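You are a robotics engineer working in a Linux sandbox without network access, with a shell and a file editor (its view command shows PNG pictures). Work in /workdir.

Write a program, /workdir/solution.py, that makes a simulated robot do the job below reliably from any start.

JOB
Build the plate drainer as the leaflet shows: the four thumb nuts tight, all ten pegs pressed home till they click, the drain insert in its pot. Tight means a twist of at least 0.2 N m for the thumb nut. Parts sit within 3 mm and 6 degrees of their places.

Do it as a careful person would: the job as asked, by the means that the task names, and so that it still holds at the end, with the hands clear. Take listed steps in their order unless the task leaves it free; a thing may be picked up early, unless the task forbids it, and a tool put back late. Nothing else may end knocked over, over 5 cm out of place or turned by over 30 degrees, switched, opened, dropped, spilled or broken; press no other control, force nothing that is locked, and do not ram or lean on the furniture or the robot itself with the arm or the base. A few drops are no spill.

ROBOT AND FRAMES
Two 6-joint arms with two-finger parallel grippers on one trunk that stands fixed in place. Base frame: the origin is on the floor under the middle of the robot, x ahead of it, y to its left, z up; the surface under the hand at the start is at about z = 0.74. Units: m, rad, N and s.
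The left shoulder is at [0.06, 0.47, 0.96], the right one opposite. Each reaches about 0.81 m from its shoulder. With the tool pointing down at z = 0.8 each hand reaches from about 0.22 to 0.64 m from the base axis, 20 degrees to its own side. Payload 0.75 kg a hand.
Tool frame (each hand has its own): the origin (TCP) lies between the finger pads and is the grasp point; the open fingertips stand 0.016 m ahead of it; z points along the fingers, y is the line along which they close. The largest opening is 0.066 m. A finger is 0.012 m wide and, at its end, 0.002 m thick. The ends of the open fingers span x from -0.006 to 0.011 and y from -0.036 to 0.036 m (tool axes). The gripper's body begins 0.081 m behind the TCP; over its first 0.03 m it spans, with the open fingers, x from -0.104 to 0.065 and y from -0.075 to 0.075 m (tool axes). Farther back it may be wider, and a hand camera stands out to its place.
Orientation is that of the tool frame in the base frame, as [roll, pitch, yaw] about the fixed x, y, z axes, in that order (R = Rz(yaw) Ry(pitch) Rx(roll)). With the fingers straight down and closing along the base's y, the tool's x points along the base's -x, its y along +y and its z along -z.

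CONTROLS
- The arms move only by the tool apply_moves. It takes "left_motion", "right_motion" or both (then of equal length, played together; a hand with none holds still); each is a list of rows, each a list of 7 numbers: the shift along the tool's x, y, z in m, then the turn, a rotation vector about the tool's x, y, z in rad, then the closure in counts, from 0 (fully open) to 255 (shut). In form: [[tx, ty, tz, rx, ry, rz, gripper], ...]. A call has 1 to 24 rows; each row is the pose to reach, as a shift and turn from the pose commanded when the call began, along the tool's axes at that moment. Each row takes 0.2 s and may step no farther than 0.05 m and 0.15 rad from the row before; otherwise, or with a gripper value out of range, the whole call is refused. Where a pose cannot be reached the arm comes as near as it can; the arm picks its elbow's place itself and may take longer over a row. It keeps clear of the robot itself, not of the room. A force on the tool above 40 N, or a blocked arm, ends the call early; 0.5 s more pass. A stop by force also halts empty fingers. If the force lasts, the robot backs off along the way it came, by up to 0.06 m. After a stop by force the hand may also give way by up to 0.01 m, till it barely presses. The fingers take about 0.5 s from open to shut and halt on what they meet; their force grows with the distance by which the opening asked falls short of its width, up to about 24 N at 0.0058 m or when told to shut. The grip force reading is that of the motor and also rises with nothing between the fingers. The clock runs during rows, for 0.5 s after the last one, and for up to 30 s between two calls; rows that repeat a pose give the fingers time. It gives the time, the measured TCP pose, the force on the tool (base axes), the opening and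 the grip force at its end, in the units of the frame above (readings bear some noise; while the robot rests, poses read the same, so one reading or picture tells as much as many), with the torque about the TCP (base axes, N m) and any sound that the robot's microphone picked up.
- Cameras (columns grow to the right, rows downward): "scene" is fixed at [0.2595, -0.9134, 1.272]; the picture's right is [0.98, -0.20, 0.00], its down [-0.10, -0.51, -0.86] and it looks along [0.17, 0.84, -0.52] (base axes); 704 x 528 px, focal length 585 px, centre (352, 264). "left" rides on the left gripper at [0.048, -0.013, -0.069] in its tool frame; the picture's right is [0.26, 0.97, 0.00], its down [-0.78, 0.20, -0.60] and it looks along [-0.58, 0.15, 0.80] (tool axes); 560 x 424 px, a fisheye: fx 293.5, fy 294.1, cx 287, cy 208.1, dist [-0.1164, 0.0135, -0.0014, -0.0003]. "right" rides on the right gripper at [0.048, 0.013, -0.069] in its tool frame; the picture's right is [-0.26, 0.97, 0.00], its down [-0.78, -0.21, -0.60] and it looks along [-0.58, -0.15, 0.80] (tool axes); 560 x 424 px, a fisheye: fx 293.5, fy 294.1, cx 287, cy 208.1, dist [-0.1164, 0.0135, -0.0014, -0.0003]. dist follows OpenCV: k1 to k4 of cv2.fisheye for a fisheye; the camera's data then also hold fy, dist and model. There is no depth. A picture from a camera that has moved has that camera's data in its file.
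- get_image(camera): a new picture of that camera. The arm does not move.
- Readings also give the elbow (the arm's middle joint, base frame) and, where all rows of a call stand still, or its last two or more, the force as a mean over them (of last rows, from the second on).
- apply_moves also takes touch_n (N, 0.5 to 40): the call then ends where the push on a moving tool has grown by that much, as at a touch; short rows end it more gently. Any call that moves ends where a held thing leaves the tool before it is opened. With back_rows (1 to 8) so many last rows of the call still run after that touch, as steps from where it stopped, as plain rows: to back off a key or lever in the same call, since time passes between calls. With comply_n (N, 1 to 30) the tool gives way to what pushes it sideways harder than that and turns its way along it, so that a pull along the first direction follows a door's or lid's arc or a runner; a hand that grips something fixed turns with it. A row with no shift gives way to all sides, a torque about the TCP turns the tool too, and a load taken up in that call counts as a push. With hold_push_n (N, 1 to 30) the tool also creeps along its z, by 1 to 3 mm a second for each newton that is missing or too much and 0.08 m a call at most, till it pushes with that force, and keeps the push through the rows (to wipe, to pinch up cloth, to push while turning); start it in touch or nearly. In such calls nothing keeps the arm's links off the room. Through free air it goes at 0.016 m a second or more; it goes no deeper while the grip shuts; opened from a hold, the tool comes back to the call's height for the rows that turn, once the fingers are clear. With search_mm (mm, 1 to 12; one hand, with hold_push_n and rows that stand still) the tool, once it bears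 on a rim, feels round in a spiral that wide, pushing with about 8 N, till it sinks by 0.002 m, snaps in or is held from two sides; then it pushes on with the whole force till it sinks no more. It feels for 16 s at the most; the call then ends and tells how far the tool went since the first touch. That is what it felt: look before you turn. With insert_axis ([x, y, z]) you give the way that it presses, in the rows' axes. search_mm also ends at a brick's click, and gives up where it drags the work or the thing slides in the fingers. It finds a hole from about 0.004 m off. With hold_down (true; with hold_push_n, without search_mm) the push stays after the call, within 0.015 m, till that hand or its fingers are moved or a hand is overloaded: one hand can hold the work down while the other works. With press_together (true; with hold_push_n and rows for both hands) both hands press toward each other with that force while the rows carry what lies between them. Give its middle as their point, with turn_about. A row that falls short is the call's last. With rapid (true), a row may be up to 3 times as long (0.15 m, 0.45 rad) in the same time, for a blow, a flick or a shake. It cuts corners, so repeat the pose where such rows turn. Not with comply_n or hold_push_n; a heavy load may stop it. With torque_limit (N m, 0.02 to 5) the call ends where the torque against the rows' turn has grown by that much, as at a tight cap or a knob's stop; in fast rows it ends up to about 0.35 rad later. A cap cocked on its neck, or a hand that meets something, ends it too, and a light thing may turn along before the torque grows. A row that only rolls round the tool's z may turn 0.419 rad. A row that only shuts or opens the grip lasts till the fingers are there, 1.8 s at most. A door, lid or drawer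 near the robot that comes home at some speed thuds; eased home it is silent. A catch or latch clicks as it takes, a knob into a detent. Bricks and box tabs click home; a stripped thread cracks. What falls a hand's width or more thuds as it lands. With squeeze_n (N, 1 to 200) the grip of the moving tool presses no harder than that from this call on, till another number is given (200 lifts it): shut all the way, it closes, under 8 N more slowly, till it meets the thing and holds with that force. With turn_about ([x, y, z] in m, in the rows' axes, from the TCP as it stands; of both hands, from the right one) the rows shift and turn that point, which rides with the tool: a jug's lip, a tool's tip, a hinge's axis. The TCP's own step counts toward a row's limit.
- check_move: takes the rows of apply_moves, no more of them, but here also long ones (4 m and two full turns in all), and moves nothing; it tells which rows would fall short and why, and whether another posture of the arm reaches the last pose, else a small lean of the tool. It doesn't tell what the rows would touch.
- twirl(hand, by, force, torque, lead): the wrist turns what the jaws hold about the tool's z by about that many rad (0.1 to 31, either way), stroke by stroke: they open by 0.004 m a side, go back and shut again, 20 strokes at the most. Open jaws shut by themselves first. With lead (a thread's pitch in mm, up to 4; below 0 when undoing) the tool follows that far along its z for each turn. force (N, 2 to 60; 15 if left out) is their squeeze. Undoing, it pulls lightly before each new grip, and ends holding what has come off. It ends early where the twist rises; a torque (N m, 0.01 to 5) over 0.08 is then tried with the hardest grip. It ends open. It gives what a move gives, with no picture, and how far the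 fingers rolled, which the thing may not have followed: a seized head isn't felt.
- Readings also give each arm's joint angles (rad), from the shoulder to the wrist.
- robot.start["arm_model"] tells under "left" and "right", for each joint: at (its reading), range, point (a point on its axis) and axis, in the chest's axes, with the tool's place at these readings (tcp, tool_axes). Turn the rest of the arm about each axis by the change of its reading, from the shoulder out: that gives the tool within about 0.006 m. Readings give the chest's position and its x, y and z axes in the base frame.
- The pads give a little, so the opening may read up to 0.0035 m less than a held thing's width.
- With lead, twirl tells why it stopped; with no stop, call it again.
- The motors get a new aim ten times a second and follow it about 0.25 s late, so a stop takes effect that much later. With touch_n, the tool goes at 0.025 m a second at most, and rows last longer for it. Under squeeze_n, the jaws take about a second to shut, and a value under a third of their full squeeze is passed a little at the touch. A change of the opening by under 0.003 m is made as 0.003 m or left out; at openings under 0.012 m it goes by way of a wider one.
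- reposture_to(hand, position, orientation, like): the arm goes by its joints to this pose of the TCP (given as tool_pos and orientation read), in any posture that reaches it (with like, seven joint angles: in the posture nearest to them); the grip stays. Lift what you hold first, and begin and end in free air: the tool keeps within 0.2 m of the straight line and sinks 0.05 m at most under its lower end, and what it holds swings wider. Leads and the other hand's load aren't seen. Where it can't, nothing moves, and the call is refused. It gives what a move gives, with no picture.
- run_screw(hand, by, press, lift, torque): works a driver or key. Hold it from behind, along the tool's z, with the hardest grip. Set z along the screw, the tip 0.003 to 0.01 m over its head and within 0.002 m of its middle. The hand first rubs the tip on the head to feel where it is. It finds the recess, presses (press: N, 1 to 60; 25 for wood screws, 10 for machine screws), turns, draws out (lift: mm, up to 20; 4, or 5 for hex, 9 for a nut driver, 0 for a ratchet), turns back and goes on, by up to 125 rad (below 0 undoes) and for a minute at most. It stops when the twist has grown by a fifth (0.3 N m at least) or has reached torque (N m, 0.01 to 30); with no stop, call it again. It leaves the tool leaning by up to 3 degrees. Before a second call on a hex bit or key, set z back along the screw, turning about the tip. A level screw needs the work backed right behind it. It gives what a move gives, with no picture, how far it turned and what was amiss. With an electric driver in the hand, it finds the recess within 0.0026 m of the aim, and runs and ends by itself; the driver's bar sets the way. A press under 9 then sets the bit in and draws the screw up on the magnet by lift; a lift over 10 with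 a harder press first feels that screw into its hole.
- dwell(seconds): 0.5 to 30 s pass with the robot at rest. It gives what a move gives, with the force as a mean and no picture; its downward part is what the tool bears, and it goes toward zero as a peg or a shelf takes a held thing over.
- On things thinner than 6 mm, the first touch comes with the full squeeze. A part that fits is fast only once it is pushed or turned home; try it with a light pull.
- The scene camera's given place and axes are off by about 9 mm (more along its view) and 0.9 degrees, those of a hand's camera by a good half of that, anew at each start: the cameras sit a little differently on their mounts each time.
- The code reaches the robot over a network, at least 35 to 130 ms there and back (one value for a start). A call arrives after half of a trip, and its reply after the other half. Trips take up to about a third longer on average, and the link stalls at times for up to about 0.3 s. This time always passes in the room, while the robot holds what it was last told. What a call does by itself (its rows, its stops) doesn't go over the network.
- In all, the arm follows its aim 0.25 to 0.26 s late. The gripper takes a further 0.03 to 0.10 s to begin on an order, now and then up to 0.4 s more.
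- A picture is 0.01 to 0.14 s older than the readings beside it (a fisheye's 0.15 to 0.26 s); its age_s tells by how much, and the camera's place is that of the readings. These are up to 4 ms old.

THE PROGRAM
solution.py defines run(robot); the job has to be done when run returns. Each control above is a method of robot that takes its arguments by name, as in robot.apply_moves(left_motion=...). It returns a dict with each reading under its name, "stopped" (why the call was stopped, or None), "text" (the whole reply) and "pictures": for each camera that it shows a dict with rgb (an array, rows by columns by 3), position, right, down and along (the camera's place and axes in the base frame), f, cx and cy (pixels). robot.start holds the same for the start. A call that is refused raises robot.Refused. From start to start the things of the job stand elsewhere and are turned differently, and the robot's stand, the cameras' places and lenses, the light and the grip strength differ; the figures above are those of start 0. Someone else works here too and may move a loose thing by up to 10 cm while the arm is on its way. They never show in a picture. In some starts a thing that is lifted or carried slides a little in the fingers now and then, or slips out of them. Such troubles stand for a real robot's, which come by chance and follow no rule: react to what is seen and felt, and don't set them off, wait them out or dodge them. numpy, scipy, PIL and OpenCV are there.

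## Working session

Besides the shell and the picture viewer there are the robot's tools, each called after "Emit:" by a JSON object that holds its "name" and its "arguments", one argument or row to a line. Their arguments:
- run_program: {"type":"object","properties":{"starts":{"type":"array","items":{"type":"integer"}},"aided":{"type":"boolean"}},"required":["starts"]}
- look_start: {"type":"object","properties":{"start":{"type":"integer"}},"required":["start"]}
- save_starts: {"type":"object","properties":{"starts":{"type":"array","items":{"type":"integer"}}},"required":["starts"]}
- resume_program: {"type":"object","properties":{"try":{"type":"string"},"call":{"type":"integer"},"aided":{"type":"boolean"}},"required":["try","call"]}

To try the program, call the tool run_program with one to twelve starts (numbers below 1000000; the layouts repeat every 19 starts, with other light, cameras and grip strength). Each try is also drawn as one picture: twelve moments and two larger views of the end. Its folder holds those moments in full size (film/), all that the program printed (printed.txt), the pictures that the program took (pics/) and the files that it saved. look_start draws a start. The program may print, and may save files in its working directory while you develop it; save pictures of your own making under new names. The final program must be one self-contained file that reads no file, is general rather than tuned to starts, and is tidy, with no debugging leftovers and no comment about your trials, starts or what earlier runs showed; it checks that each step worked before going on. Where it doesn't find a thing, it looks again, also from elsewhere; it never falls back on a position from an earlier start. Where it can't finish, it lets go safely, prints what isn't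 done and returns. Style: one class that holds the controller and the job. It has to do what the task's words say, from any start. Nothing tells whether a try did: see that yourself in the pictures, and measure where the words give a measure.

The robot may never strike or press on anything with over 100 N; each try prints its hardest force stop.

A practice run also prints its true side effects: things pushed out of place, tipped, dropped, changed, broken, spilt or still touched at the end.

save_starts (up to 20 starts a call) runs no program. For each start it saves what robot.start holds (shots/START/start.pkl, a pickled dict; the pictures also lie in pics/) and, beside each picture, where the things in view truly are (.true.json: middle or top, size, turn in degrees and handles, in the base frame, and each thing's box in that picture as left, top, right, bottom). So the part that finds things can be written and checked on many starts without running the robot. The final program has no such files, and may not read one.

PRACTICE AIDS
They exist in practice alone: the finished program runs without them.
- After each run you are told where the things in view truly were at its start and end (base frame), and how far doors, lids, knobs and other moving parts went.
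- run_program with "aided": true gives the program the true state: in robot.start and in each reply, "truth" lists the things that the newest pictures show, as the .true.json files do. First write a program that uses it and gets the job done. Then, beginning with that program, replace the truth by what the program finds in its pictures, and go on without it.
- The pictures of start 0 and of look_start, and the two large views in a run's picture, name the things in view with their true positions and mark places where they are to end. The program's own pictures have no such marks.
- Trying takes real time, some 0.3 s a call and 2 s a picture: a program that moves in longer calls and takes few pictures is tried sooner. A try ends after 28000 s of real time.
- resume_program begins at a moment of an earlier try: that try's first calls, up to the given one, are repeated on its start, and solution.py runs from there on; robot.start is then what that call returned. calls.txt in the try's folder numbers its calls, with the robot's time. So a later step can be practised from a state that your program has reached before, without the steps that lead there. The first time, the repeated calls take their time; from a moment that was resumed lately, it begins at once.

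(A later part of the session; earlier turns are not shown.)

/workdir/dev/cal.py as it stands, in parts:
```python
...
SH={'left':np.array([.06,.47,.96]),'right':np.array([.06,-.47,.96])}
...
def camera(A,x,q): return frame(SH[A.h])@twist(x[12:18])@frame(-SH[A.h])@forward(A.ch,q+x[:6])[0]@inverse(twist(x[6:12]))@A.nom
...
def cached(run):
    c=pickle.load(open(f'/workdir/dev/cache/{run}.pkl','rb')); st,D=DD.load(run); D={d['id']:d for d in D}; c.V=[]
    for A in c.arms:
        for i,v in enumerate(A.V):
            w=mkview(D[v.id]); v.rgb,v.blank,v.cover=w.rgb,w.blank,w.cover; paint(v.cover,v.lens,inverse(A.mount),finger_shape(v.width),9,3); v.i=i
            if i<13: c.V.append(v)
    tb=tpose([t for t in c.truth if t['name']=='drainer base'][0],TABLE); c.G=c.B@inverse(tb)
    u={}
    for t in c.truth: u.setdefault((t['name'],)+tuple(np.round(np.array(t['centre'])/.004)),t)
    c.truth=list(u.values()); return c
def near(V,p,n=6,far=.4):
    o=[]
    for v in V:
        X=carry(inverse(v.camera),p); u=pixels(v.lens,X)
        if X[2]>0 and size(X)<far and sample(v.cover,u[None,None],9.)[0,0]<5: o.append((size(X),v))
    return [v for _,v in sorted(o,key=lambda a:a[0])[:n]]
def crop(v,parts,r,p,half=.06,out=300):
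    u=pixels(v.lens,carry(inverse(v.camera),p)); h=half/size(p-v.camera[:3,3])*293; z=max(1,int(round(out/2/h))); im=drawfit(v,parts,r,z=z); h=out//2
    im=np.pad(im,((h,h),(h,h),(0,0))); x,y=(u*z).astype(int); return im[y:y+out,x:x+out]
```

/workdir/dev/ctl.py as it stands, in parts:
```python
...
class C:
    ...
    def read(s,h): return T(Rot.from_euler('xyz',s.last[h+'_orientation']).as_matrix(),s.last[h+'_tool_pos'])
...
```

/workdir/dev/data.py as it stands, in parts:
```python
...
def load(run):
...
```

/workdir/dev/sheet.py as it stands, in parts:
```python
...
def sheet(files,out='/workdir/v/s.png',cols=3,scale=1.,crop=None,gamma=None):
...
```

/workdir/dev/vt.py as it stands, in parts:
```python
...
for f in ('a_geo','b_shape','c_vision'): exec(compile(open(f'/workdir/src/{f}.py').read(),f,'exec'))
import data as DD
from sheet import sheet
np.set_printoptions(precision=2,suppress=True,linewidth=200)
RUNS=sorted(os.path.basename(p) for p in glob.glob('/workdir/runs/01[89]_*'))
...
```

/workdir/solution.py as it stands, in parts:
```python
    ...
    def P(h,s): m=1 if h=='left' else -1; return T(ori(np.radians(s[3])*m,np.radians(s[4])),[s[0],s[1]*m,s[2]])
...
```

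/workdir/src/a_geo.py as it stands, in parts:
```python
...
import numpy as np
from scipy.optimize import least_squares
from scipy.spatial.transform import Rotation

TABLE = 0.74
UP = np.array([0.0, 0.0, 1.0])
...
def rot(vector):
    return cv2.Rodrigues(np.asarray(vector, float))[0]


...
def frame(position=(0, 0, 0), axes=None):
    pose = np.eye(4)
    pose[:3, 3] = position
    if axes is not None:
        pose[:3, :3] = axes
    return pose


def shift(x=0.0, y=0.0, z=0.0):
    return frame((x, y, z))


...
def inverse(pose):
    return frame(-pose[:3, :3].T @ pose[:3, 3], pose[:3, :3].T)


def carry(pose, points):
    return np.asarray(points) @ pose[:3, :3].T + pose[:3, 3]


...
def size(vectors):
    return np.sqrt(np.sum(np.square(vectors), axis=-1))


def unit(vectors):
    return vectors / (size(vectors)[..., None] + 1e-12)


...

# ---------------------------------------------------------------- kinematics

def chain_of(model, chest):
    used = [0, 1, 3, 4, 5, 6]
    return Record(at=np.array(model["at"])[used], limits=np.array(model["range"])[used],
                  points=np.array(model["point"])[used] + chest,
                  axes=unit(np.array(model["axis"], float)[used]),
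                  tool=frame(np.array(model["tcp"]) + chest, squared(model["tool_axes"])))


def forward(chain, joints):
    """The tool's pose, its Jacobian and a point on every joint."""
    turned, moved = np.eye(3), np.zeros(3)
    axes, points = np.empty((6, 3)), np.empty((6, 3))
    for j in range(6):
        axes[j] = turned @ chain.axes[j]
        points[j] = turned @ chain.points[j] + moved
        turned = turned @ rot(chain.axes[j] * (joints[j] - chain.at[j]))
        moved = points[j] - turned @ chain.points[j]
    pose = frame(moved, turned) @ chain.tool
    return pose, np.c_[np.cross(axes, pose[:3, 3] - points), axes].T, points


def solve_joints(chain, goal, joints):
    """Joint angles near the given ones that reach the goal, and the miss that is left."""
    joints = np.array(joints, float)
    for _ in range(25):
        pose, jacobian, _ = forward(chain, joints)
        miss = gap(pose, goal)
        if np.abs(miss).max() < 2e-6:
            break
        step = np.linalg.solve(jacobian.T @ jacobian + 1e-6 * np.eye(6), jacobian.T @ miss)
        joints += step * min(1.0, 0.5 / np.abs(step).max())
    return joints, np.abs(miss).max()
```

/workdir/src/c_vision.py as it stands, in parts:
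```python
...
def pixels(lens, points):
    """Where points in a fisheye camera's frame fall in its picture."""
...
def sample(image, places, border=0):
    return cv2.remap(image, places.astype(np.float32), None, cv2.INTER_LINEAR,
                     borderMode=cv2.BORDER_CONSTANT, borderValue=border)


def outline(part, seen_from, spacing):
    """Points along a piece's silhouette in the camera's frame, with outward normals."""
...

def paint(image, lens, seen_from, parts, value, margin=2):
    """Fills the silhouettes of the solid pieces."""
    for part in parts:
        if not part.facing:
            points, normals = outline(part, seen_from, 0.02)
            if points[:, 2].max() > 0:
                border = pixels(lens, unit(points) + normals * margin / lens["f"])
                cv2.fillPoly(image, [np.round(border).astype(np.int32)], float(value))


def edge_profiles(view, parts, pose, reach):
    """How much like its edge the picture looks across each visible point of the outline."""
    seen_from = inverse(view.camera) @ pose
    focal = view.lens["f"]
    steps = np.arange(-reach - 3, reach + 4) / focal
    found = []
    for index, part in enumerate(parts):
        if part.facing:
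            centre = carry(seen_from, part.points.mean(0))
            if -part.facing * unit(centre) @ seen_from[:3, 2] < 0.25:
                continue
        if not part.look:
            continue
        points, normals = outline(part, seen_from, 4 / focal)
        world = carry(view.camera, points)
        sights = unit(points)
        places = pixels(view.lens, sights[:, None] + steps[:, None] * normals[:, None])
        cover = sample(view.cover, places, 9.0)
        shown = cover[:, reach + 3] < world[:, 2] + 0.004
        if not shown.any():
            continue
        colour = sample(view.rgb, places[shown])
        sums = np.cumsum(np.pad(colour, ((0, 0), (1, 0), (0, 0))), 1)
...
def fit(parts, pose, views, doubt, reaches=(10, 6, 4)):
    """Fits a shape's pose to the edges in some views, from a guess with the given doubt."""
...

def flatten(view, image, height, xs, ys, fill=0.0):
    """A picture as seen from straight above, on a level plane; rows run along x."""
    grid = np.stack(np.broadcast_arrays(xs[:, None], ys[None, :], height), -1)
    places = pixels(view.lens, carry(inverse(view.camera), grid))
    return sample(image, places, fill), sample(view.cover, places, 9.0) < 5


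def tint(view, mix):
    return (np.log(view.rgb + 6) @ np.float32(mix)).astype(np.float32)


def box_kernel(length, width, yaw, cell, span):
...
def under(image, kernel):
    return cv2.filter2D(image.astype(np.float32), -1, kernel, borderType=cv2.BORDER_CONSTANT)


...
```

View /workdir/v/s.png

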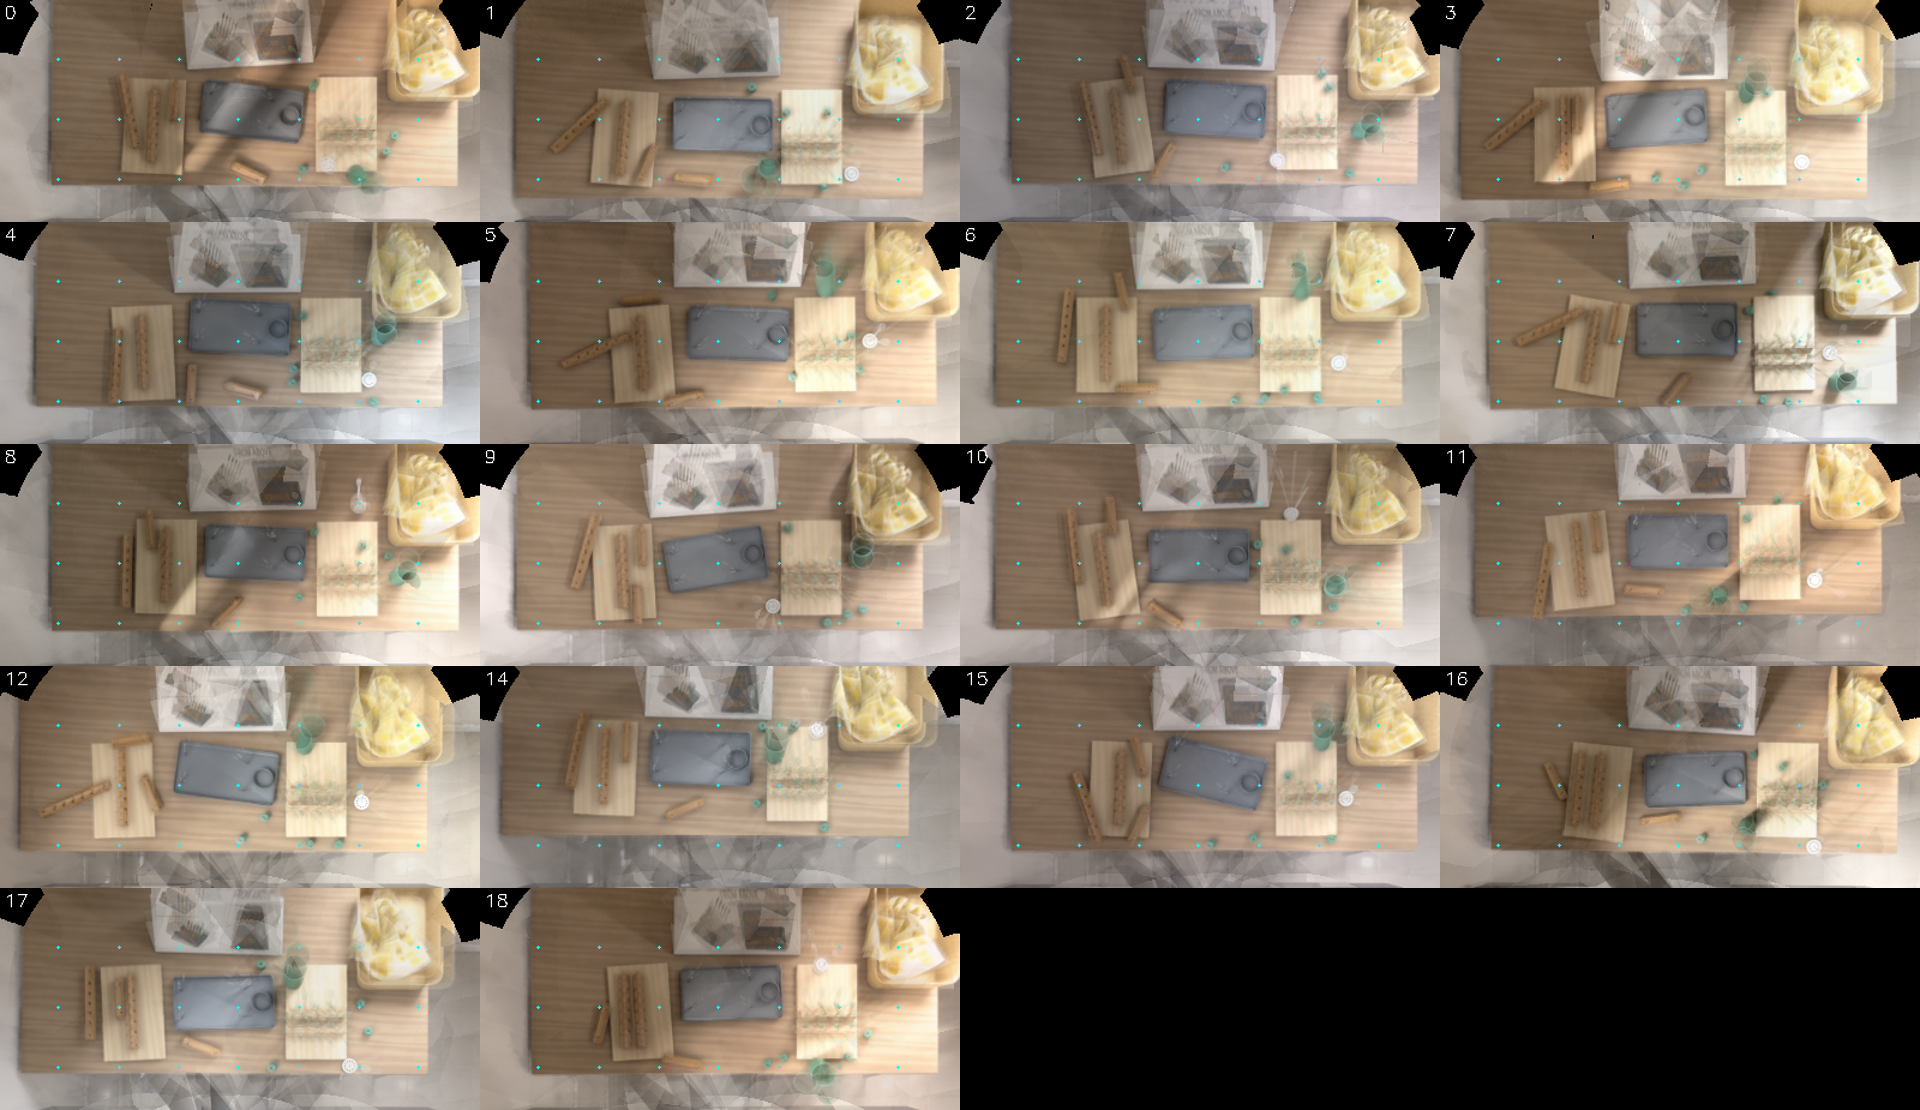

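```bash
cd /workdir; cat > /tmp/t.py <<'E'
from cal import *
np.set_printoptions(precision=4)
for run in RUNS[:2]:
  st,D=DD.load(run)
  for h in SH:
    ch=chain_of(st['arm_model'][h],np.array([0,0,.96])); P,J,pts=forward(ch,np.zeros(6))
    if run==RUNS[0]: print(h,'limits',ch.limits.tolist()); print('pts',pts.tolist().__repr__()[:0],np.round(pts,4).tolist()); print('axes',np.round(J[3:].T,3).tolist()); print(np.round(P[:3],4).tolist())
    else: print(np.round(pts,4).tolist())
print([k for k in st]); print(st['chest position'])
E
./py /tmp/t.py; grep -n "" runs/018_start19/calls.txt | head -5; ls runs/018_start19 runs/018_start19/film
```

```text
left limits [[-3.05433, 3.05433], [-1.81514, 1.22173], [0.03491, 3.10669], [-3.05433, 3.05433], [-1.8326, 2.19911], [-3.05433, 3.05433]]
pts  [[0.06, 0.47, 0.9119], [0.06, 0.47, 0.96], [0.1195, 0.47, 1.2599], [0.1195, 0.47, 1.46], [0.1195, 0.47, 1.56], [0.1194, 0.47, 1.6647]]
axes [[0.0, 0.0, -1.0], [0.0, 1.0, 0.0], [0.0, 1.0, -0.0], [-0.0, -0.0, -1.0], [0.0, 1.0, 0.0], [0.0, -0.0, -1.0]]
[[1.0, 0.0009, -0.0008, 0.1194], [-0.0009, 1.0, 0.0, 0.47], [0.0008, -0.0, 1.0, 1.7597]]
right limits [[-3.05433, 3.05433], [-1.81514, 1.22173], [0.03491, 3.10669], [-3.05433, 3.05433], [-1.8326, 2.19911], [-3.05433, 3.05433]]
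pts  [[0.06, -0.47, 0.912], [0.06, -0.47, 0.96], [0.1195, -0.47, 1.26], [0.1195, -0.4701, 1.4601], [0.1195, -0.4701, 1.5601], [0.1196, -0.47, 1.6649]]
axes [[0.0, 0.0, 1.0], [0.0, 1.0, 0.0], [0.0, 1.0, 0.0], [0.0, 0.0, 1.0], [0.0, 1.0, -0.0], [0.0, -0.0, 1.0]]
[[1.0, -0.0007, -0.0007, 0.1195], [0.0007, 1.0, -0.0, -0.47], [0.0007, 0.0, 1.0, 1.7598]]
[[0.06, 0.47, 0.912], [0.06, 0.47, 0.96], [0.1196, 0.4701, 1.26], [0.1195, 0.47, 1.4599], [0.1196, 0.47, 1.56], [0.1196, 0.47, 1.6647]]
[[0.06, -0.47, 0.9119], [0.06, -0.47, 0.96], [0.1195, -0.47, 1.26], [0.1196, -0.47, 1.46], [0.1195, -0.47, 1.56], [0.1195, -0.47, 1.6648]]
['stopped', 'text', 'time_s', 'left_tool_pos', 'left_orientation', 'left_wrist_force', 'left_ft_torque', 'left_grip_width', 'left_grasp_force', 'left_joint angles', 'left_elbow', 'right_tool_pos', 'right_orientation', 'right_wrist_force', 'right_ft_torque', 'right_grip_width', 'right_grasp_force', 'right_joint angles', 'right_elbow', 'chest position', 'chest axes', 'truth', 'arm_model']
[0.0, -0.0001, 0.96]
1:1 1.5 s reposture_to
2:2 2.9 s reposture_to
3:3 3.9 s apply_moves
4:4 4.0 s get_image
5:5 4.1 s get_image
runs/018_start19:
calls.txt
film
film.png
log.pkl
pics
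printed.txt
solution.py

runs/018_start19/film:
00_0s.png
01_6s.png
02_6s.png
03_12s.png
04_12s.png
05_18s.png
06_18s.png
07_24s.png
08_24s.png
09_32s.png
10_32s.png
11_35s.png
```

```bash
cd /workdir; cat > /tmp/t2.py <<'E'
from cal import *
import json
from PIL import Image
o=[]
for s in (19,20,30):
    im=Image.open(f'/workdir/runs/01{8+(s>28)}_start{s}/pics/000_scene.png').convert('RGB').crop((150,0,704,330)); o.append((255*(np.array(im)/255)**.7).astype(np.uint8))
for f in sorted(glob.glob('/workdir/runs/019_start30/film/*'))[2:11:3]:
    im=Image.open(f).convert('RGB'); print(f,im.size); o.append(np.array(im.resize((554,int(554*im.height/im.width)))))
sheet(o,cols=3,scale=1.15)
E
./py /tmp/t2.py
```

```text
/workdir/runs/019_start30/film/02_7s.png (640, 400)
/workdir/runs/019_start30/film/05_18s.png (640, 400)
/workdir/runs/019_start30/film/08_24s.png (640, 400)
```

View /workdir/v/s.png

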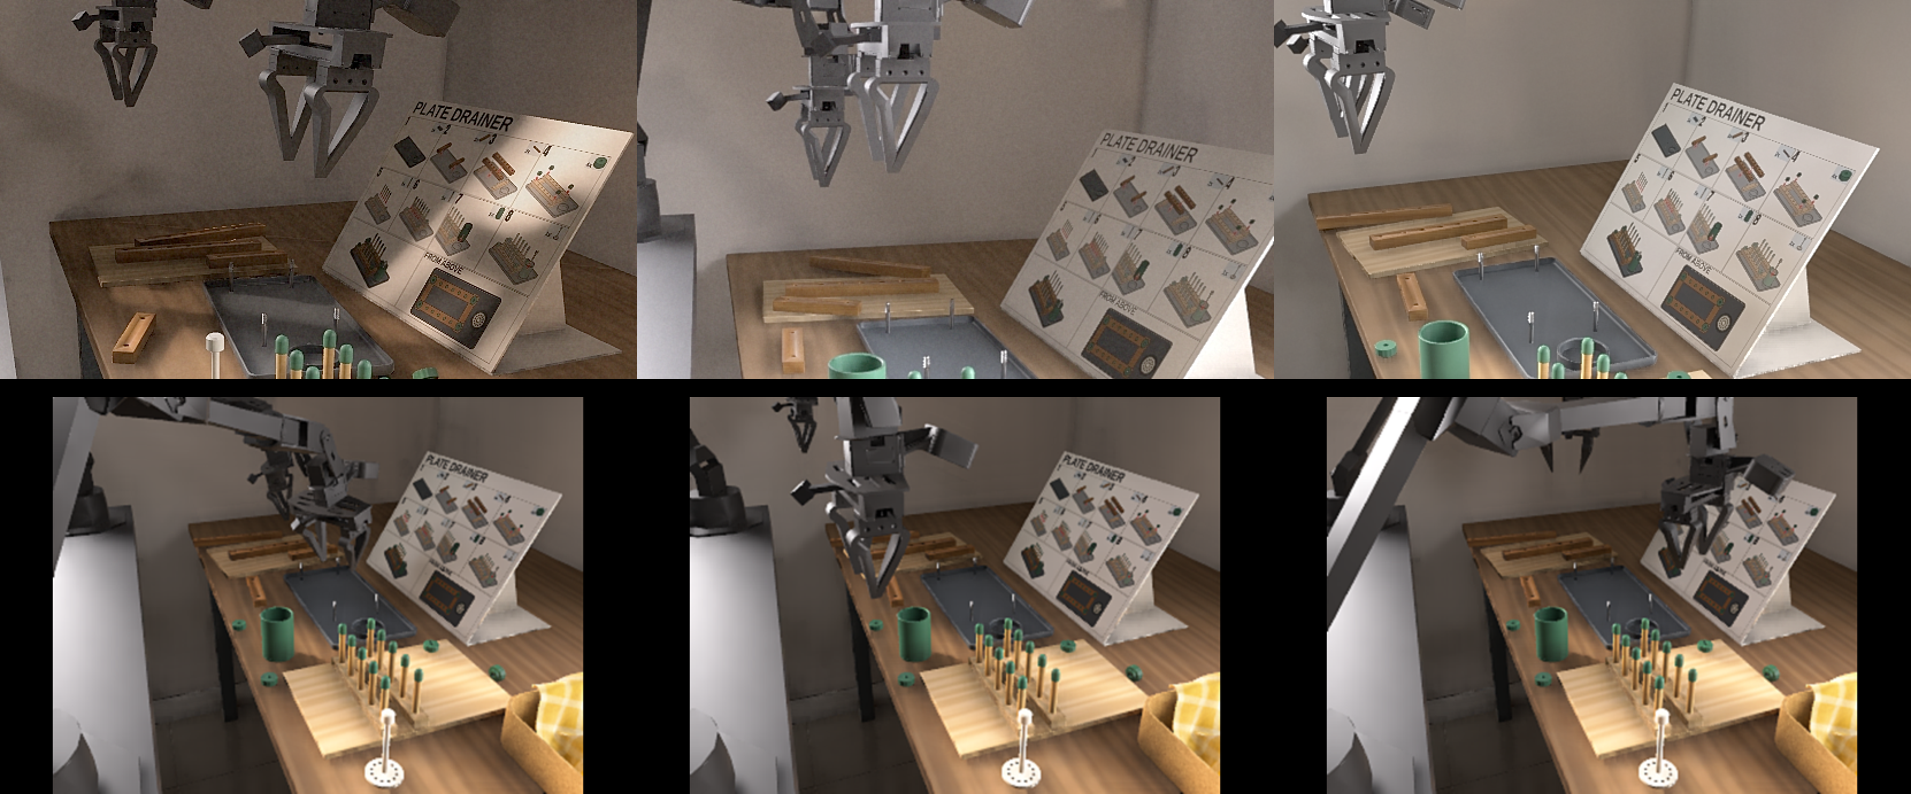

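```bash
cd /workdir; cat > /tmp/t.py <<'E'
from cal import *
ims=[]
for run in RUNS:
    if int(run[9:])%19 not in (0,1,5,7,8,11,16): continue
    c=cached(run)
    for t in c.truth:
        if t['tilt']>30 and t['name']!='x':
            p=carry(c.G,t['centre']); print(run[9:],t['name'],t['centre'],t['tilt']); V=near(c.V,p,6,.5); row=[]
            for v in V:
                u=pixels(v.lens,carry(inverse(v.camera),p)); h=int((.028 if 'nut' in t['name'] else .08)/size(p-v.camera[:3,3])*293)
                im=cv2.getRectSubPix(DD.rgb({'f':glob.glob(f'/workdir/runs/{run}/pics/{v.id:03d}_*.png')[0]}),(2*h,2*h),tuple(map(float,u))); row.append(cv2.resize((255*(im/255)**.7).astype(np.uint8),(170,170),interpolation=cv2.INTER_CUBIC))
            ims+=row+[np.zeros((170,170,3),np.uint8)]*(6-len(row))
sheet(ims,cols=12,scale=.9)
E
./py /tmp/t.py
```

```text
19 thumb nut [0.608, -0.245, 0.751] 43
20 thumb nut [0.273, -0.342, 0.752] 57
24 short bearer [0.637, 0.257, 0.753] 90
24 thumb nut [0.399, -0.466, 0.75] 33
26 thumb nut [0.649, -0.321, 0.751] 48
27 drain insert [0.725, -0.394, 0.756] 100
27 thumb nut [0.605, -0.247, 0.752] 49
30 thumb nut [0.702, -0.33, 0.752] 90
35 thumb nut [0.6, -0.243, 0.752] 90
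```

View /workdir/v/s.png

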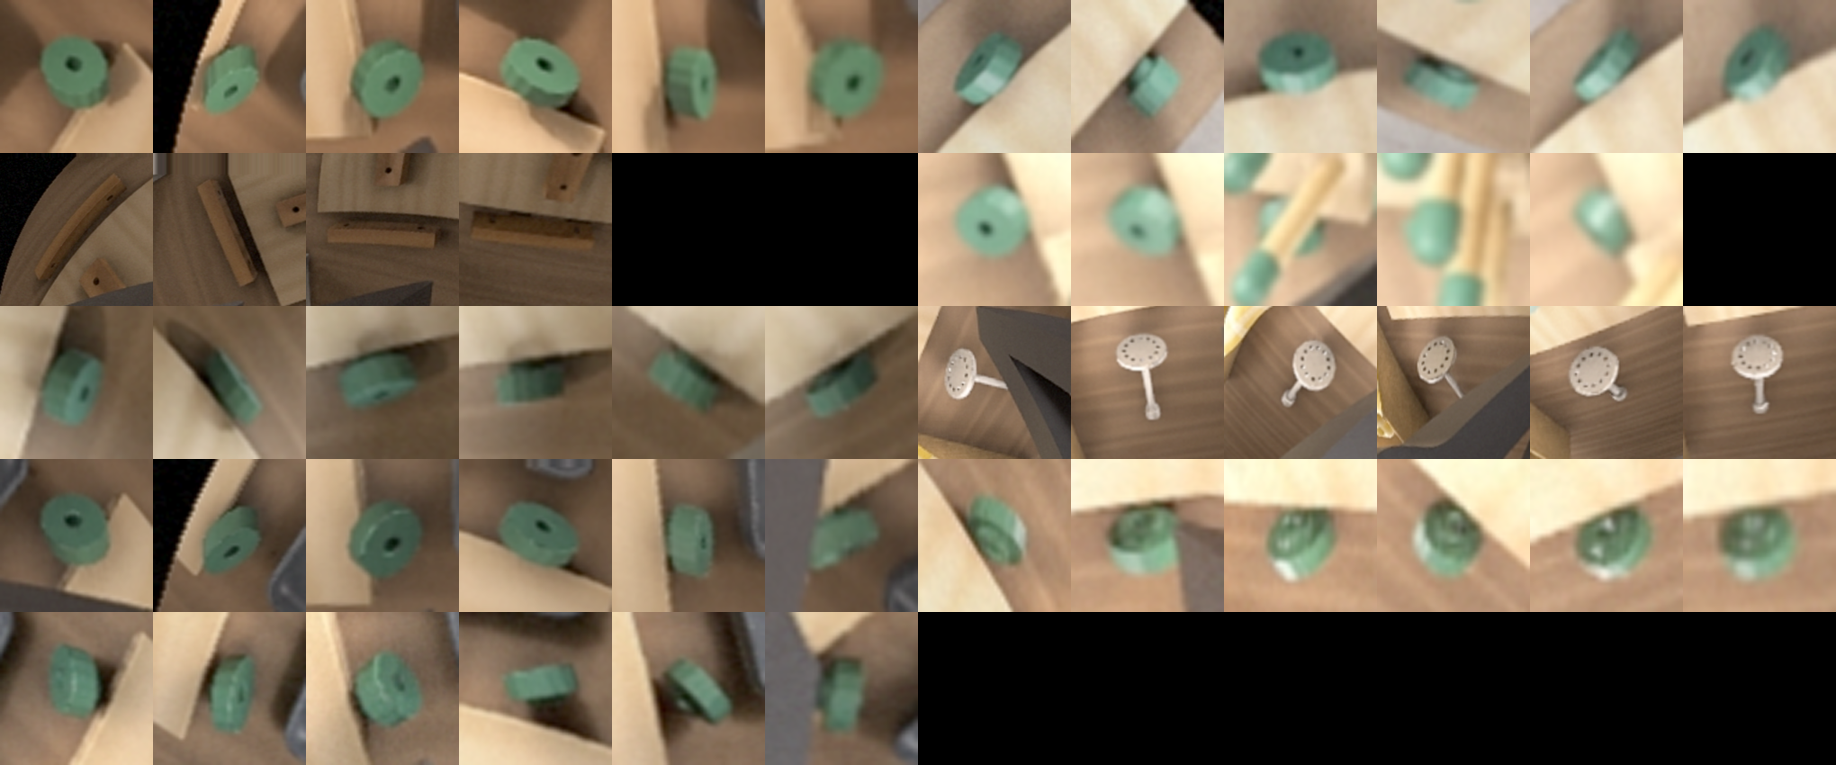

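```bash
cd /workdir; cp src/a_geo.py dev/old_geo.py; python3 - <<'E'
s=open('src/a_geo.py').read()
i=s.index('# ---------------------------------------------------------------- kinematics')
s=s[:i]+'''# ---------------------------------------------------------------- kinematics

UPPER_ARM, FOREARM, HAND = 0.3059, 0.3, 0.2
CROOK = np.arctan2(0.0595, 0.3)


def turns(axis, angles):
    return Rotation.from_rotvec(np.outer(angles, np.eye(3)[axis])).as_matrix()


def forward(joints):
    """Tool poses about the shoulder, one for each row of joint angles."""
    waist, shoulder, elbow, forearm, wrist, roll = np.atleast_2d(joints).T
    upper = turns(2, waist) @ turns(1, shoulder + CROOK)
    lower = turns(2, waist) @ turns(1, shoulder + elbow)
    poses = np.tile(np.eye(4), (len(waist), 1, 1))
    poses[:, :3, :3] = lower @ turns(2, forearm) @ turns(1, wrist) @ turns(2, roll)
    poses[:, :3, 3] = UPPER_ARM * upper[..., 2] + FOREARM * lower[..., 2] + HAND * poses[:, :3, 2]
    return poses


def backward(poses):
    """Joint angles for tool poses about the shoulder, and how far out each puts the wrist."""
    poses = np.reshape(poses, (-1, 4, 4))
    centre = poses[:, :3, 3] - HAND * poses[:, :3, 2]
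    stretch = size(centre)
    bend = np.arccos(np.clip((stretch ** 2 - UPPER_ARM ** 2 - FOREARM ** 2)
                             / (2 * UPPER_ARM * FOREARM), -1, 1))
    upper = (np.arctan2(size(centre[:, :2]), centre[:, 2])
             - np.arctan2(FOREARM * np.sin(bend), UPPER_ARM + FOREARM * np.cos(bend)))
    waist = np.arctan2(centre[:, 1], centre[:, 0])
    rest = (turns(2, waist) @ turns(1, upper + bend)).transpose(0, 2, 1) @ poses[:, :3, :3]
    return np.c_[waist, upper - CROOK, bend + CROOK, np.arctan2(rest[:, 1, 2], rest[:, 0, 2]),
                 np.arccos(np.clip(rest[:, 2, 2], -1, 1)),
                 np.arctan2(rest[:, 2, 1], -rest[:, 2, 0])], stretch

'''
s=s.replace('from scipy.optimize import least_squares\n','from scipy.optimize import least_squares\nfrom scipy.spatial import ConvexHull\n')
open('src/a_geo.py','w').write(s)
E
cat > src/b_shape.py <<'E'

# ---------------------------------------------------------------- shapes

STUDS = [(u, v) for u in (-0.1415, 0.0665) for v in (0.045, -0.045)]
STUD_TOP = 0.049
RING = 0.1265
PEG_HOLES = [0.032 * k for k in range(-2, 3)]


def circle(radius, z, x=0.0, y=0.0, count=20):
    angles = np.arange(count) * 2 * np.pi / count
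    radius /= np.sqrt(np.cos(np.pi / count))
    return np.c_[x + radius * np.cos(angles), y + radius * np.sin(angles), np.full(count, z)]


def drum(radius, low, high, x=0.0, y=0.0):
    return np.r_[circle(radius, low, x, y), circle(radius, high, x, y)]


def block(length, width, height, centre=(0, 0, 0)):
    return np.array([[x, y, z] for x in (-length, length) for y in (-width, width)
                     for z in (-height, height)]) / 2 + centre


def piece(points, look=None, weight=1.0, facing=0, solid=True):
    """A convex piece. One with a facing is a flat mark, seen only from that side along z."""
    return Record(points=np.array(points, float), look=look, weight=weight, facing=facing,
                  solid=solid and not facing)


def base_shape():
    """The origin is on the table under the middle; x runs toward the pot's ring."""
    tray = [circle(0.0122, z, x * 0.1553, y * 0.0726, 16)
            for x in (-1, 1) for y in (-1, 1) for z in (0.005, 0.0152)]
    return ([piece(np.vstack(tray), "grey", solid=False),
             piece(circle(0.0322, 0.0168, RING, count=32), "bright", 0.3, 1),
             piece(circle(0.0285, 0.0168, RING, count=32), "hole", 0.3, 1),
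             piece(block(0.328, 0.163, 0.006, (0, 0, 0.003))), piece(drum(0.032, 0, 0.0168, RING))]
            + [piece(drum(0.003, 0.036, 0.0475, u, v), "bright") for u, v in STUDS]
            + [piece(block(0.33, 0.004, 0.015, (0, side * 0.083, 0.0075))) for side in (-1, 1)]
            + [piece(block(0.004, 0.16, 0.015, (side * 0.1655, 0, 0.0075))) for side in (-1, 1)])


def bar_shape(length, width, height, stud_holes, peg_holes=()):
    return ([piece(block(length, width, height), "wood", 0.5)]
            + [piece(circle(0.003, side * height / 2, x), "hole", facing=side)
               for x in (-stud_holes, stud_holes) for side in (1, -1)]
            + [piece(circle(0.0045, height / 2, x), "hole", facing=1) for x in peg_holes])


def peg_shape():
    dome = [circle(0.0058 * np.cos(a), 0.0365 + 0.006 * np.sin(a), count=12) for a in (0, 0.5, 1, 1.4)]
    return [piece(np.vstack([circle(0.0058, 0.025)] + dome), "green"),
            piece(drum(0.0046, -0.0415, 0.025), "any", 0.3)]


def finger_shape(opening):
    """Both fingers in the tool's frame: blade, knuckle and root."""
    blade = np.array([[9.0, 0.65, 16.5], [-0.7, 0.05, 15.1], [19.9, 25.5, -38.5],
                      [-23.9, 6.45, -49.6], [17.2, 7.0, -38.5]])
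    knuckle = drum(10.0, 5.5, 26.5, 18.2, -50.5)[:, [0, 2, 1]]
    root = np.array([[x, y, z] for y in (5.5, 27.0)
                     for x, z in ((25.0, -52.0), (-23.0, -46.0), (-33.0, -66.0), (21.0, -66.0))])
    return [piece((points / 1000 + [0, opening / 2, 0]) * [1, side, 1], look)
            for side in (-1, 1) for points, look in ((blade, "grey"), (knuckle, None), (root, None))]


def skin(parts, spacing):
    """Points all over the surface of the solid pieces."""
    cloud = []
    for part in (part for part in parts if part.solid):
        low, high = part.points.min(0), part.points.max(0)
        counts = np.ceil((high - low) / spacing).astype(int) + 1
        grid = np.stack(np.meshgrid(*map(np.linspace, low, high, counts)), -1).reshape(-1, 3)
        faces = ConvexHull(part.points).equations
        depth = (grid @ faces[:, :3].T + faces[:, 3]).max(1)
        cloud += [grid[(depth < 1e-6) & (depth > -0.9 * spacing)], part.points]
    return np.vstack(cloud)


SHAPES = {
    "base": base_shape(),
    "board": [piece(block(0.32, 0.2, 0.01), "any")],
    "bearer": bar_shape(0.128, 0.026, 0.016, 0.045),
    "rail": bar_shape(0.240, 0.028, 0.018, 0.104, PEG_HOLES),
    "nut": [piece(drum(0.0128, -0.003, 0.007), "green"), piece(drum(0.0075, -0.007, -0.003), "green", 0.3),
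            piece(circle(0.0027, 0.007), "hole", facing=1)],
    "peg": peg_shape(),
    "pot": [piece(np.r_[circle(0.0275, -0.04), circle(0.028, 0.04)], "green"),
            piece(circle(0.0249, 0.04), "hole", facing=1)],
    "insert": [piece(drum(0.0244, -0.05, -0.047), "white"), piece(drum(0.0035, -0.04, 0.036), "white"),
               piece(drum(0.0076, 0.036, 0.049), "white")],
}
SKINS = {kind: skin(parts, 0.002) for kind, parts in SHAPES.items()}
ROUND = ("nut", "peg", "pot", "insert")


def underside(kind, pose):
    """The height of a part's lowest point."""
    return min(carry(pose, part.points)[:, 2].min() for part in SHAPES[kind])


def resting(kind, position, axes, level):
    """The pose, so turned and over that place, in which a part just touches a level."""
    pose = frame((position[0], position[1], 0), axes)
    return shift(z=level - underside(kind, pose)) @ pose

E
python3 - <<'E'
s=open('/workdir/src/c_vision.py').read()
i=s.index('def paint');j=s.index('def edge_profiles')
s=s[:i]+'''def paint(image, lens, seen_from, part, value, margin=2):
    """Fills a piece's silhouette."""
    if carry(seen_from, part.points)[:, 2].max() > 0:
        points, normals = outline(part, seen_from, 0.02)
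        border = pixels(lens, unit(points) + normals * margin / lens["f"])
        cv2.fillPoly(image, [np.round(border).astype(np.int32)], float(value))


def cover_up(view, things):
    """Marks where things lie in a view, each piece by the height of its top."""
    view.cover = view.hand.copy()
    layers = [(carry(thing.pose, part.points)[:, 2].max(), inverse(view.camera) @ thing.pose, part)
              for thing in things for part in SHAPES[thing.kind] if part.solid]
    for top, seen_from, part in sorted(layers, key=lambda layer: layer[0]):
        paint(view.cover, view.lens, seen_from, part, top)
    np.maximum(view.cover, view.hand, out=view.cover)


'''+s[j:]
s=s.replace('''    return sample(image, places, fill), sample(view.cover, places, 9.0) < 5''','''    return sample(image, places), sample(view.cover, places, 9.0) < height''').replace(', ys, fill=0.0)',', ys)')
s=s.replace('''        if part.facing:
            centre''','''        if not part.look:
            continue
        if part.facing:
            centre''').replace('''        if not part.look:
            continue
        points, normals''','''        points, normals''')
s+='''
# ---------------------------------------------------------------- finding things

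CELL = 0.003
XS, YS = np.arange(0.15, 0.85, CELL), np.arange(-0.72, 0.72, CELL)
WARM, GREEN, COOL, PALE = (1, 0, -1), (-0.8, 1, -0.2), (-1, 0, 1), (-1, 1, 0)

# How things stand out from above: kind, tint, height, length, width, band round it, contrast.
SIGNS = [
    ("pot", GREEN, 0.785, 0.046, 0.046, 0.020, 0.08),
    ("peg", GREEN, 0.827, 0.009, 0.009, 0.008, 0.06),
    ("nut", GREEN, 0.753, 0.018, 0.018, 0.012, 0.06),
    ("peg", GREEN, 0.752, 0.011, 0.011, 0.008, 0.06),
    ("rail", WARM, 0.759, 0.240, 0.028, 0.010, 0.06),
    ("bearer", WARM, 0.755, 0.128, 0.024, 0.010, 0.06),
    ("insert", COOL, 0.750, 0.040, 0.040, 0.015, 0.06),
    ("insert", COOL, 0.756, 0.100, 0.012, 0.015, 0.05),
    ("board", PALE, 0.750, 0.320, 0.200, 0.020, 0.02),
]


def top_view(views, mix, height):
    """The tint of a level plane as all views together show it, and where it is shown."""
    total, weights = np.zeros((2, len(XS), len(YS)), np.float32)
    for view in views:
        x, y, z = view.camera[:3, 3]
        rows, columns = np.abs(XS - x) < 0.42, np.abs(YS - y) < 0.42
        image, shown = flatten(view, tint(view, mix), height, XS[rows], YS[columns])
        ranges = (XS[rows, None] - x) ** 2 + (YS[columns] - y) ** 2 + (z - height) ** 2
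        weight = shown * (z - height) ** 2 / ranges ** 2 * (ranges < 0.25)
        total[np.ix_(rows, columns)] += weight * image
        weights[np.ix_(rows, columns)] += weight
    return total / (weights + 1e-3), weights > 0.5


def patches(image, shown, length, width, band, contrast, count):
    """Places and headings of the oblong patches that stand out most from their surroundings."""
    best, headings = np.zeros(image.shape), np.zeros(image.shape)
    span = int((np.hypot(length, width) / 2 + 2 * band) / CELL)
    for yaw in np.arange(0, np.pi, 0.012 / length) if length > width else [0.0]:
        inner, outer = (box_kernel(length + more, width + more, yaw, CELL, span) for more in (0, 2 * band))
        (inside, seen), (around, _) = ((under(image * shown, kernel) / (area + 1e-3), area / kernel.sum())
                                       for kernel in (inner, outer - inner) for area in [under(shown, kernel)])
        score = (inside - around) * np.clip(2 * seen - 0.4, 0, 1) * (_ > 0.15)
        headings[score > best] = yaw
        np.maximum(best, score, out=best)
    found = []
    while len(found) < count and best.max() > contrast:
        i, j = np.unravel_index(best.argmax(), best.shape)
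        found.append((XS[i], YS[j], headings[i, j]))
        along = (XS[:, None] - XS[i]) * np.cos(headings[i, j]) + (YS - YS[j]) * np.sin(headings[i, j])
        across = (YS - YS[j]) * np.cos(headings[i, j]) - (XS[:, None] - XS[i]) * np.sin(headings[i, j])
        best[(np.abs(along) < 0.7 * length + 0.005) & (np.abs(across) < 0.7 * width + 0.005)] = 0
    return found


def postures(kind, x, y, yaw, height):
    """Ways in which a part may lie at a patch, the usual ones first, each with a handicap."""
    facing = rot(UP * yaw)
    if kind in ("bearer", "rail"):
        return [(frame((x, y, height + dz), facing @ rot((roll, pitch, 0))), handicap)
                for roll, pitch, dz, handicap in
                [(0, 0, -0.005, 0), (0, 0, 0.002, 0), (0, 0.12, 0, 0), (0, -0.12, 0, 0), (0.4, 0, 0, 0.01),
                 (-0.4, 0, 0, 0.01), (np.pi / 2, 0, 0, 0.03), (-np.pi / 2, 0, 0, 0.03)]]
    if kind == "board":
        return [(frame((x, y, TABLE + 0.005), facing), 0)]
    if kind == "insert" and height > 0.753:
        return [(frame((x, y, 0.758), facing @ rot(UP * end) @ rot((0, 1.75, 0))), 0) for end in (0, np.pi)]
    if kind == "peg" and height < 0.8:
        return [(frame((x, y, height), rot(UP * a) @ rot((0, np.pi / 2, 0))) @ shift(z=-0.034), 0)
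                for a in np.arange(0, 6.2, np.pi / 12)]
    seen_at = {"insert": -0.048, "peg": 0.034, "nut": 0.002, "pot": 0.0}[kind]
    tilts = {"nut": (0.7, np.pi / 2), "peg": ()}.get(kind, (0.25,))
    return [(frame((x, y, height), rot(tilt * np.array([np.cos(a), np.sin(a), 0]))) @ shift(z=-seen_at),
             0.03 * (tilt > 0))
            for tilt in (0,) + tilts for a in (np.arange(0, 6.2, np.pi / 4) if tilt else [0])]


def views_of(views, point, count):
    """The views that show a point from nearest."""
    shown = []
    for view in views:
        seen = carry(inverse(view.camera), point)
        if seen[2] > 0 and sample(view.cover, pixels(view.lens, seen)[None, None], 9.0)[0, 0] < point[2] + 0.02:
            shown.append(view)
    return sorted(shown, key=lambda view: size(view.camera[:3, 3] - point))[:count]


def discover(kind, count, views, known):
    """Up to so many new things of a kind, given those that are known."""
    found = []
    for _, mix, height, length, width, band, contrast in (sign for sign in SIGNS if sign[0] == kind):
        if len(found) >= count:
            break
        for view in views:
            cover_up(view, known + found)
        tries = []
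        for x, y, yaw in patches(*top_view(views, mix, height), length, width, band, contrast, count + 3):
            near = views_of(views, np.array([x, y, height]), 5)
            tilt = {"board": 0.002, "peg": 0.03, "rail": 0.1}.get(kind, 0.2)
            doubt = [0.006, 0.006, 0.002 if kind == "board" else 0.005, tilt, tilt, 0.1]
            fits = [(fit(SHAPES[kind], guess, near, doubt, (9, 5, 4)), handicap)
                    for guess, handicap in postures(kind, x, y, yaw, height)]
            tries.append(max(fits, key=lambda pair: pair[0].score - pair[1])[0])
        for best in sorted(tries, key=lambda result: -result.score):
            LOG.append((kind, best.score, best.count, best.pose))
            apart = all(size(best.pose[:3, 3] - other.pose[:3, 3]) > 0.013 for other in known + found
                        if other.kind not in ("base", "board"))
            if (len(found) < count and apart and best.score > 0.4 and best.count > 20
                    and underside(kind, best.pose) > TABLE - 0.006):
                found.append(Record(kind=kind, pose=best.pose, seat=None, score=best.score))
    return found

'''
open('/workdir/src/c_vision.py','w').write(s)
s=open('/workdir/dev/vt.py').read()
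s=s.replace("import data as DD","LOG=[]\nimport data as DD")
open('/workdir/dev/vt.py','w').write(s)
s=open('/workdir/dev/cal.py').read()
s=s.replace("paint(v.cover,v.lens,inverse(A.mount),finger_shape(v.width),9,3); v.i=i","[paint(v.cover,v.lens,inverse(A.mount),p,9,3) for p in finger_shape(v.width)]; v.i=i; v.hand=v.cover.copy()")
open('/workdir/dev/cal.py','w').write(s)
E
cat > dev/det.py <<'E'
from cal import *
import multiprocessing as mp
NAME={'pot':'cutlery pot','peg':'plate peg','nut':'thumb nut','rail':'peg rail','bearer':'short bearer','insert':'drain insert'}
def job(run):
    cv2.setNumThreads(1); c=cached(run); t0=time.time(); K=[Record(kind='base',pose=c.B)]; out=run[9:]+'(%d)'%(int(run[9:])%19)
    V=[v for v in c.V if v.i in USE]
    for kind,n in (('pot',1),('peg',10),('nut',4),('rail',2),('bearer',2),('insert',1),('board',2)):
        LOG.clear(); F=discover(kind,n,V,K); K+=F; sc=[f.score for f in F]; rest=[l[1] for l in LOG if l[1] not in sc]
        out+=' %s%s %.2f/%.2f'%(kind[:3],'' if len(F)==n else '!!%d'%len(F),min(sc+[1]),max(rest+[0]))
        for t in c.truth:
            if t['name']==NAME.get(kind):
                p=carry(c.G,t['centre']); f=min(F,key=lambda f:size(f.pose[:3,3]-p)) if F else None
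                e=size(f.pose[:3,3]-p)*1e3 if f else 999; tl=np.degrees(np.arccos(f.pose[2,2])) if f else 0
                if e>5 or abs(tl-t['tilt'])>5: out+='[e%d t%d/%d]'%(e,tl,t['tilt'])
    pickle.dump(K,open(f'/workdir/dev/cache/K{run}.pkl','wb'))
    return out+' %ds'%(time.time()-t0)
USE=range(13)
if __name__=='__main__':
    R=[r for r in RUNS if len(sys.argv)<2 or r[9:] in sys.argv[1:]]
    with mp.Pool(2) as p:
        for o in p.imap(job,R): print(o,flush=True)
E
./py dev/det.py
```

```text
19(0) pot 0.86/0.08 peg 0.73/0.19 nut 0.79/0.23 rai!!0 1.00/0.22[e999 t0/0][e999 t0/0] bea!!0 1.00/0.23[e999 t0/0][e999 t0/0] ins!!0 1.00/0.31[e999 t0/0] boa 0.50/0.34 8s
20(1) pot 0.88/0.08 peg 0.67/0.27 nut 0.61/0.23[e4 t45/57] rai!!0 1.00/0.31[e999 t0/0][e999 t0/4] bea!!1 0.42/0.28[e197 t92/0][e147 t92/0] ins 0.65/0.15 boa 0.58/0.33 8s
21(2) pot 0.85/0.28 peg 0.60/0.16 nut 0.79/0.22 rai!!0 1.00/0.28[e999 t0/0][e999 t0/0] bea!!0 1.00/0.25[e999 t0/8][e999 t0/8] ins!!0 1.00/0.30[e999 t0/0] boa 0.49/0.34 9s
22(3) pot 0.84/0.13 peg 0.68/0.14 nut 0.80/0.27 rai!!0 1.00/0.34[e999 t0/0][e999 t0/4] bea!!1 0.84/0.25[e250 t0/0] ins 0.60/0.16 boa 0.54/0.49 8s
23(4) pot 0.87/0.12 peg 0.73/0.20 nut 0.78/0.25 rai!!0 1.00/0.37[e999 t0/0][e999 t0/0] bea 0.49/0.46[e302 t36/0][e326 t36/0] ins!!0 1.00/0.37[e999 t0/0] boa 0.49/0.36 9s
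24(5) pot!!0 1.00/0.36[e999 t0/12] peg 0.62/0.31 nut 0.73/0.29 rai!!0 1.00/0.26[e999 t0/0][e999 t0/3] bea!!0 1.00/0.31[e999 t0/7][e999 t0/90] ins!!0 1.00/0.32[e999 t0/0] boa 0.49/0.36 8s
25(6) pot!!0 1.00/0.35[e999 t0/15] peg 0.67/0.38 nut 0.80/0.21 rai!!0 1.00/0.37[e999 t0/0][e999 t0/0] bea!!1 0.76/0.35[e314 t3/7] ins 0.64/0.16 boa 0.45/0.38 8s
26(7) pot!!0 1.00/0.26[e999 t0/0] peg 0.58/0.32 nut 0.71/0.27 rai!!0 1.00/0.36[e999 t0/0][e999 t0/4] bea!!0 1.00/0.30[e999 t0/0][e999 t0/0] ins!!0 1.00/0.29[e999 t0/0] boa!!1 0.40/0.22 9s
27(8) pot!!0 1.00/0.31[e999 t0/0] peg 0.65/0.26 nut 0.80/0.34 rai!!1 0.45/0.35[e122 t94/0][e250 t94/0] bea!!0 1.00/0.24[e999 t0/0][e999 t0/0] ins!!0 1.00/0.26[e999 t0/100] boa 0.49/0.21 9s
28(9) pot 0.77/0.14 peg 0.65/0.24 nut 0.75/0.25 rai!!0 1.00/0.39[e999 t0/0][e999 t0/8] bea!!0 1.00/0.33[e999 t0/0][e999 t0/0] ins!!0 1.00/0.31[e999 t0/0] boa 0.55/0.45 9s
29(10) pot 0.80/0.07 peg 0.64/0.22 nut 0.77/0.17[e0 t16/24] rai!!0 1.00/0.35[e999 t0/0][e999 t0/0] bea!!0 1.00/0.27[e999 t0/0][e999 t0/7] ins 0.80/0.17 boa 0.43/0.40 8s
30(11) pot 0.83/0.15 peg 0.68/0.17 nut 0.67/0.21 rai 0.74/0.25 bea!!0 1.00/0.28[e999 t0/0][e999 t0/0] ins 0.69/0.25 boa 0.55/0.34 9s
31(12) pot!!0 1.00/0.32[e999 t0/0] peg 0.61/0.33 nut 0.78/0.26 rai 0.84/0.27 bea!!1 0.86/0.25[e182 t3/0] ins 0.62/0.19 boa!!1 0.67/0.37 13s
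33(14) pot!!0 1.00/0.20[e999 t0/0] peg 0.58/0.29 nut 0.68/0.32 rai!!1 0.86/0.33[e102 t1/0] bea!!0 1.00/0.28[e999 t0/0][e999 t0/0] ins!!0 1.00/0.30[e999 t0/0] boa!!0 1.00/0.28 14s
34(15) pot 0.84/0.11 peg 0.69/0.28 nut 0.70/0.23[e2 t29/23] rai!!0 1.00/0.26[e999 t0/0][e999 t0/10] bea!!1 0.47/0.32[e335 t30/0][e192 t30/0] ins 0.55/0.17 boa!!1 0.47/0.37 13s
35(16) pot 0.83/0.10 peg 0.67/0.23 nut 0.65/0.18 rai!!0 1.00/0.28[e999 t0/0][e999 t0/0] bea!!0 1.00/0.30[e999 t0/0][e999 t0/0] ins!!0 1.00/0.35[e999 t0/0] boa 0.44/0.38 14s
36(17) pot!!0 1.00/0.32[e999 t0/0] peg 0.71/0.22 nut 0.79/0.27 rai!!0 1.00/0.36[e999 t0/0][e999 t0/0] bea!!0 1.00/0.24[e999 t0/0][e999 t0/0] ins!!0 1.00/0.19[e999 t0/0] boa!!1 0.47/0.39 14s
37(18) pot 0.85/0.08 peg 0.65/0.22 nut 0.79/0.22 rai!!1 0.48/0.22[e367 t88/0][e411 t88/0] bea!!0 1.00/0.20[e999 t0/10][e999 t0/13] ins!!0 1.00/0.29[e999 t0/0] boa 0.65/0.43 14s
```

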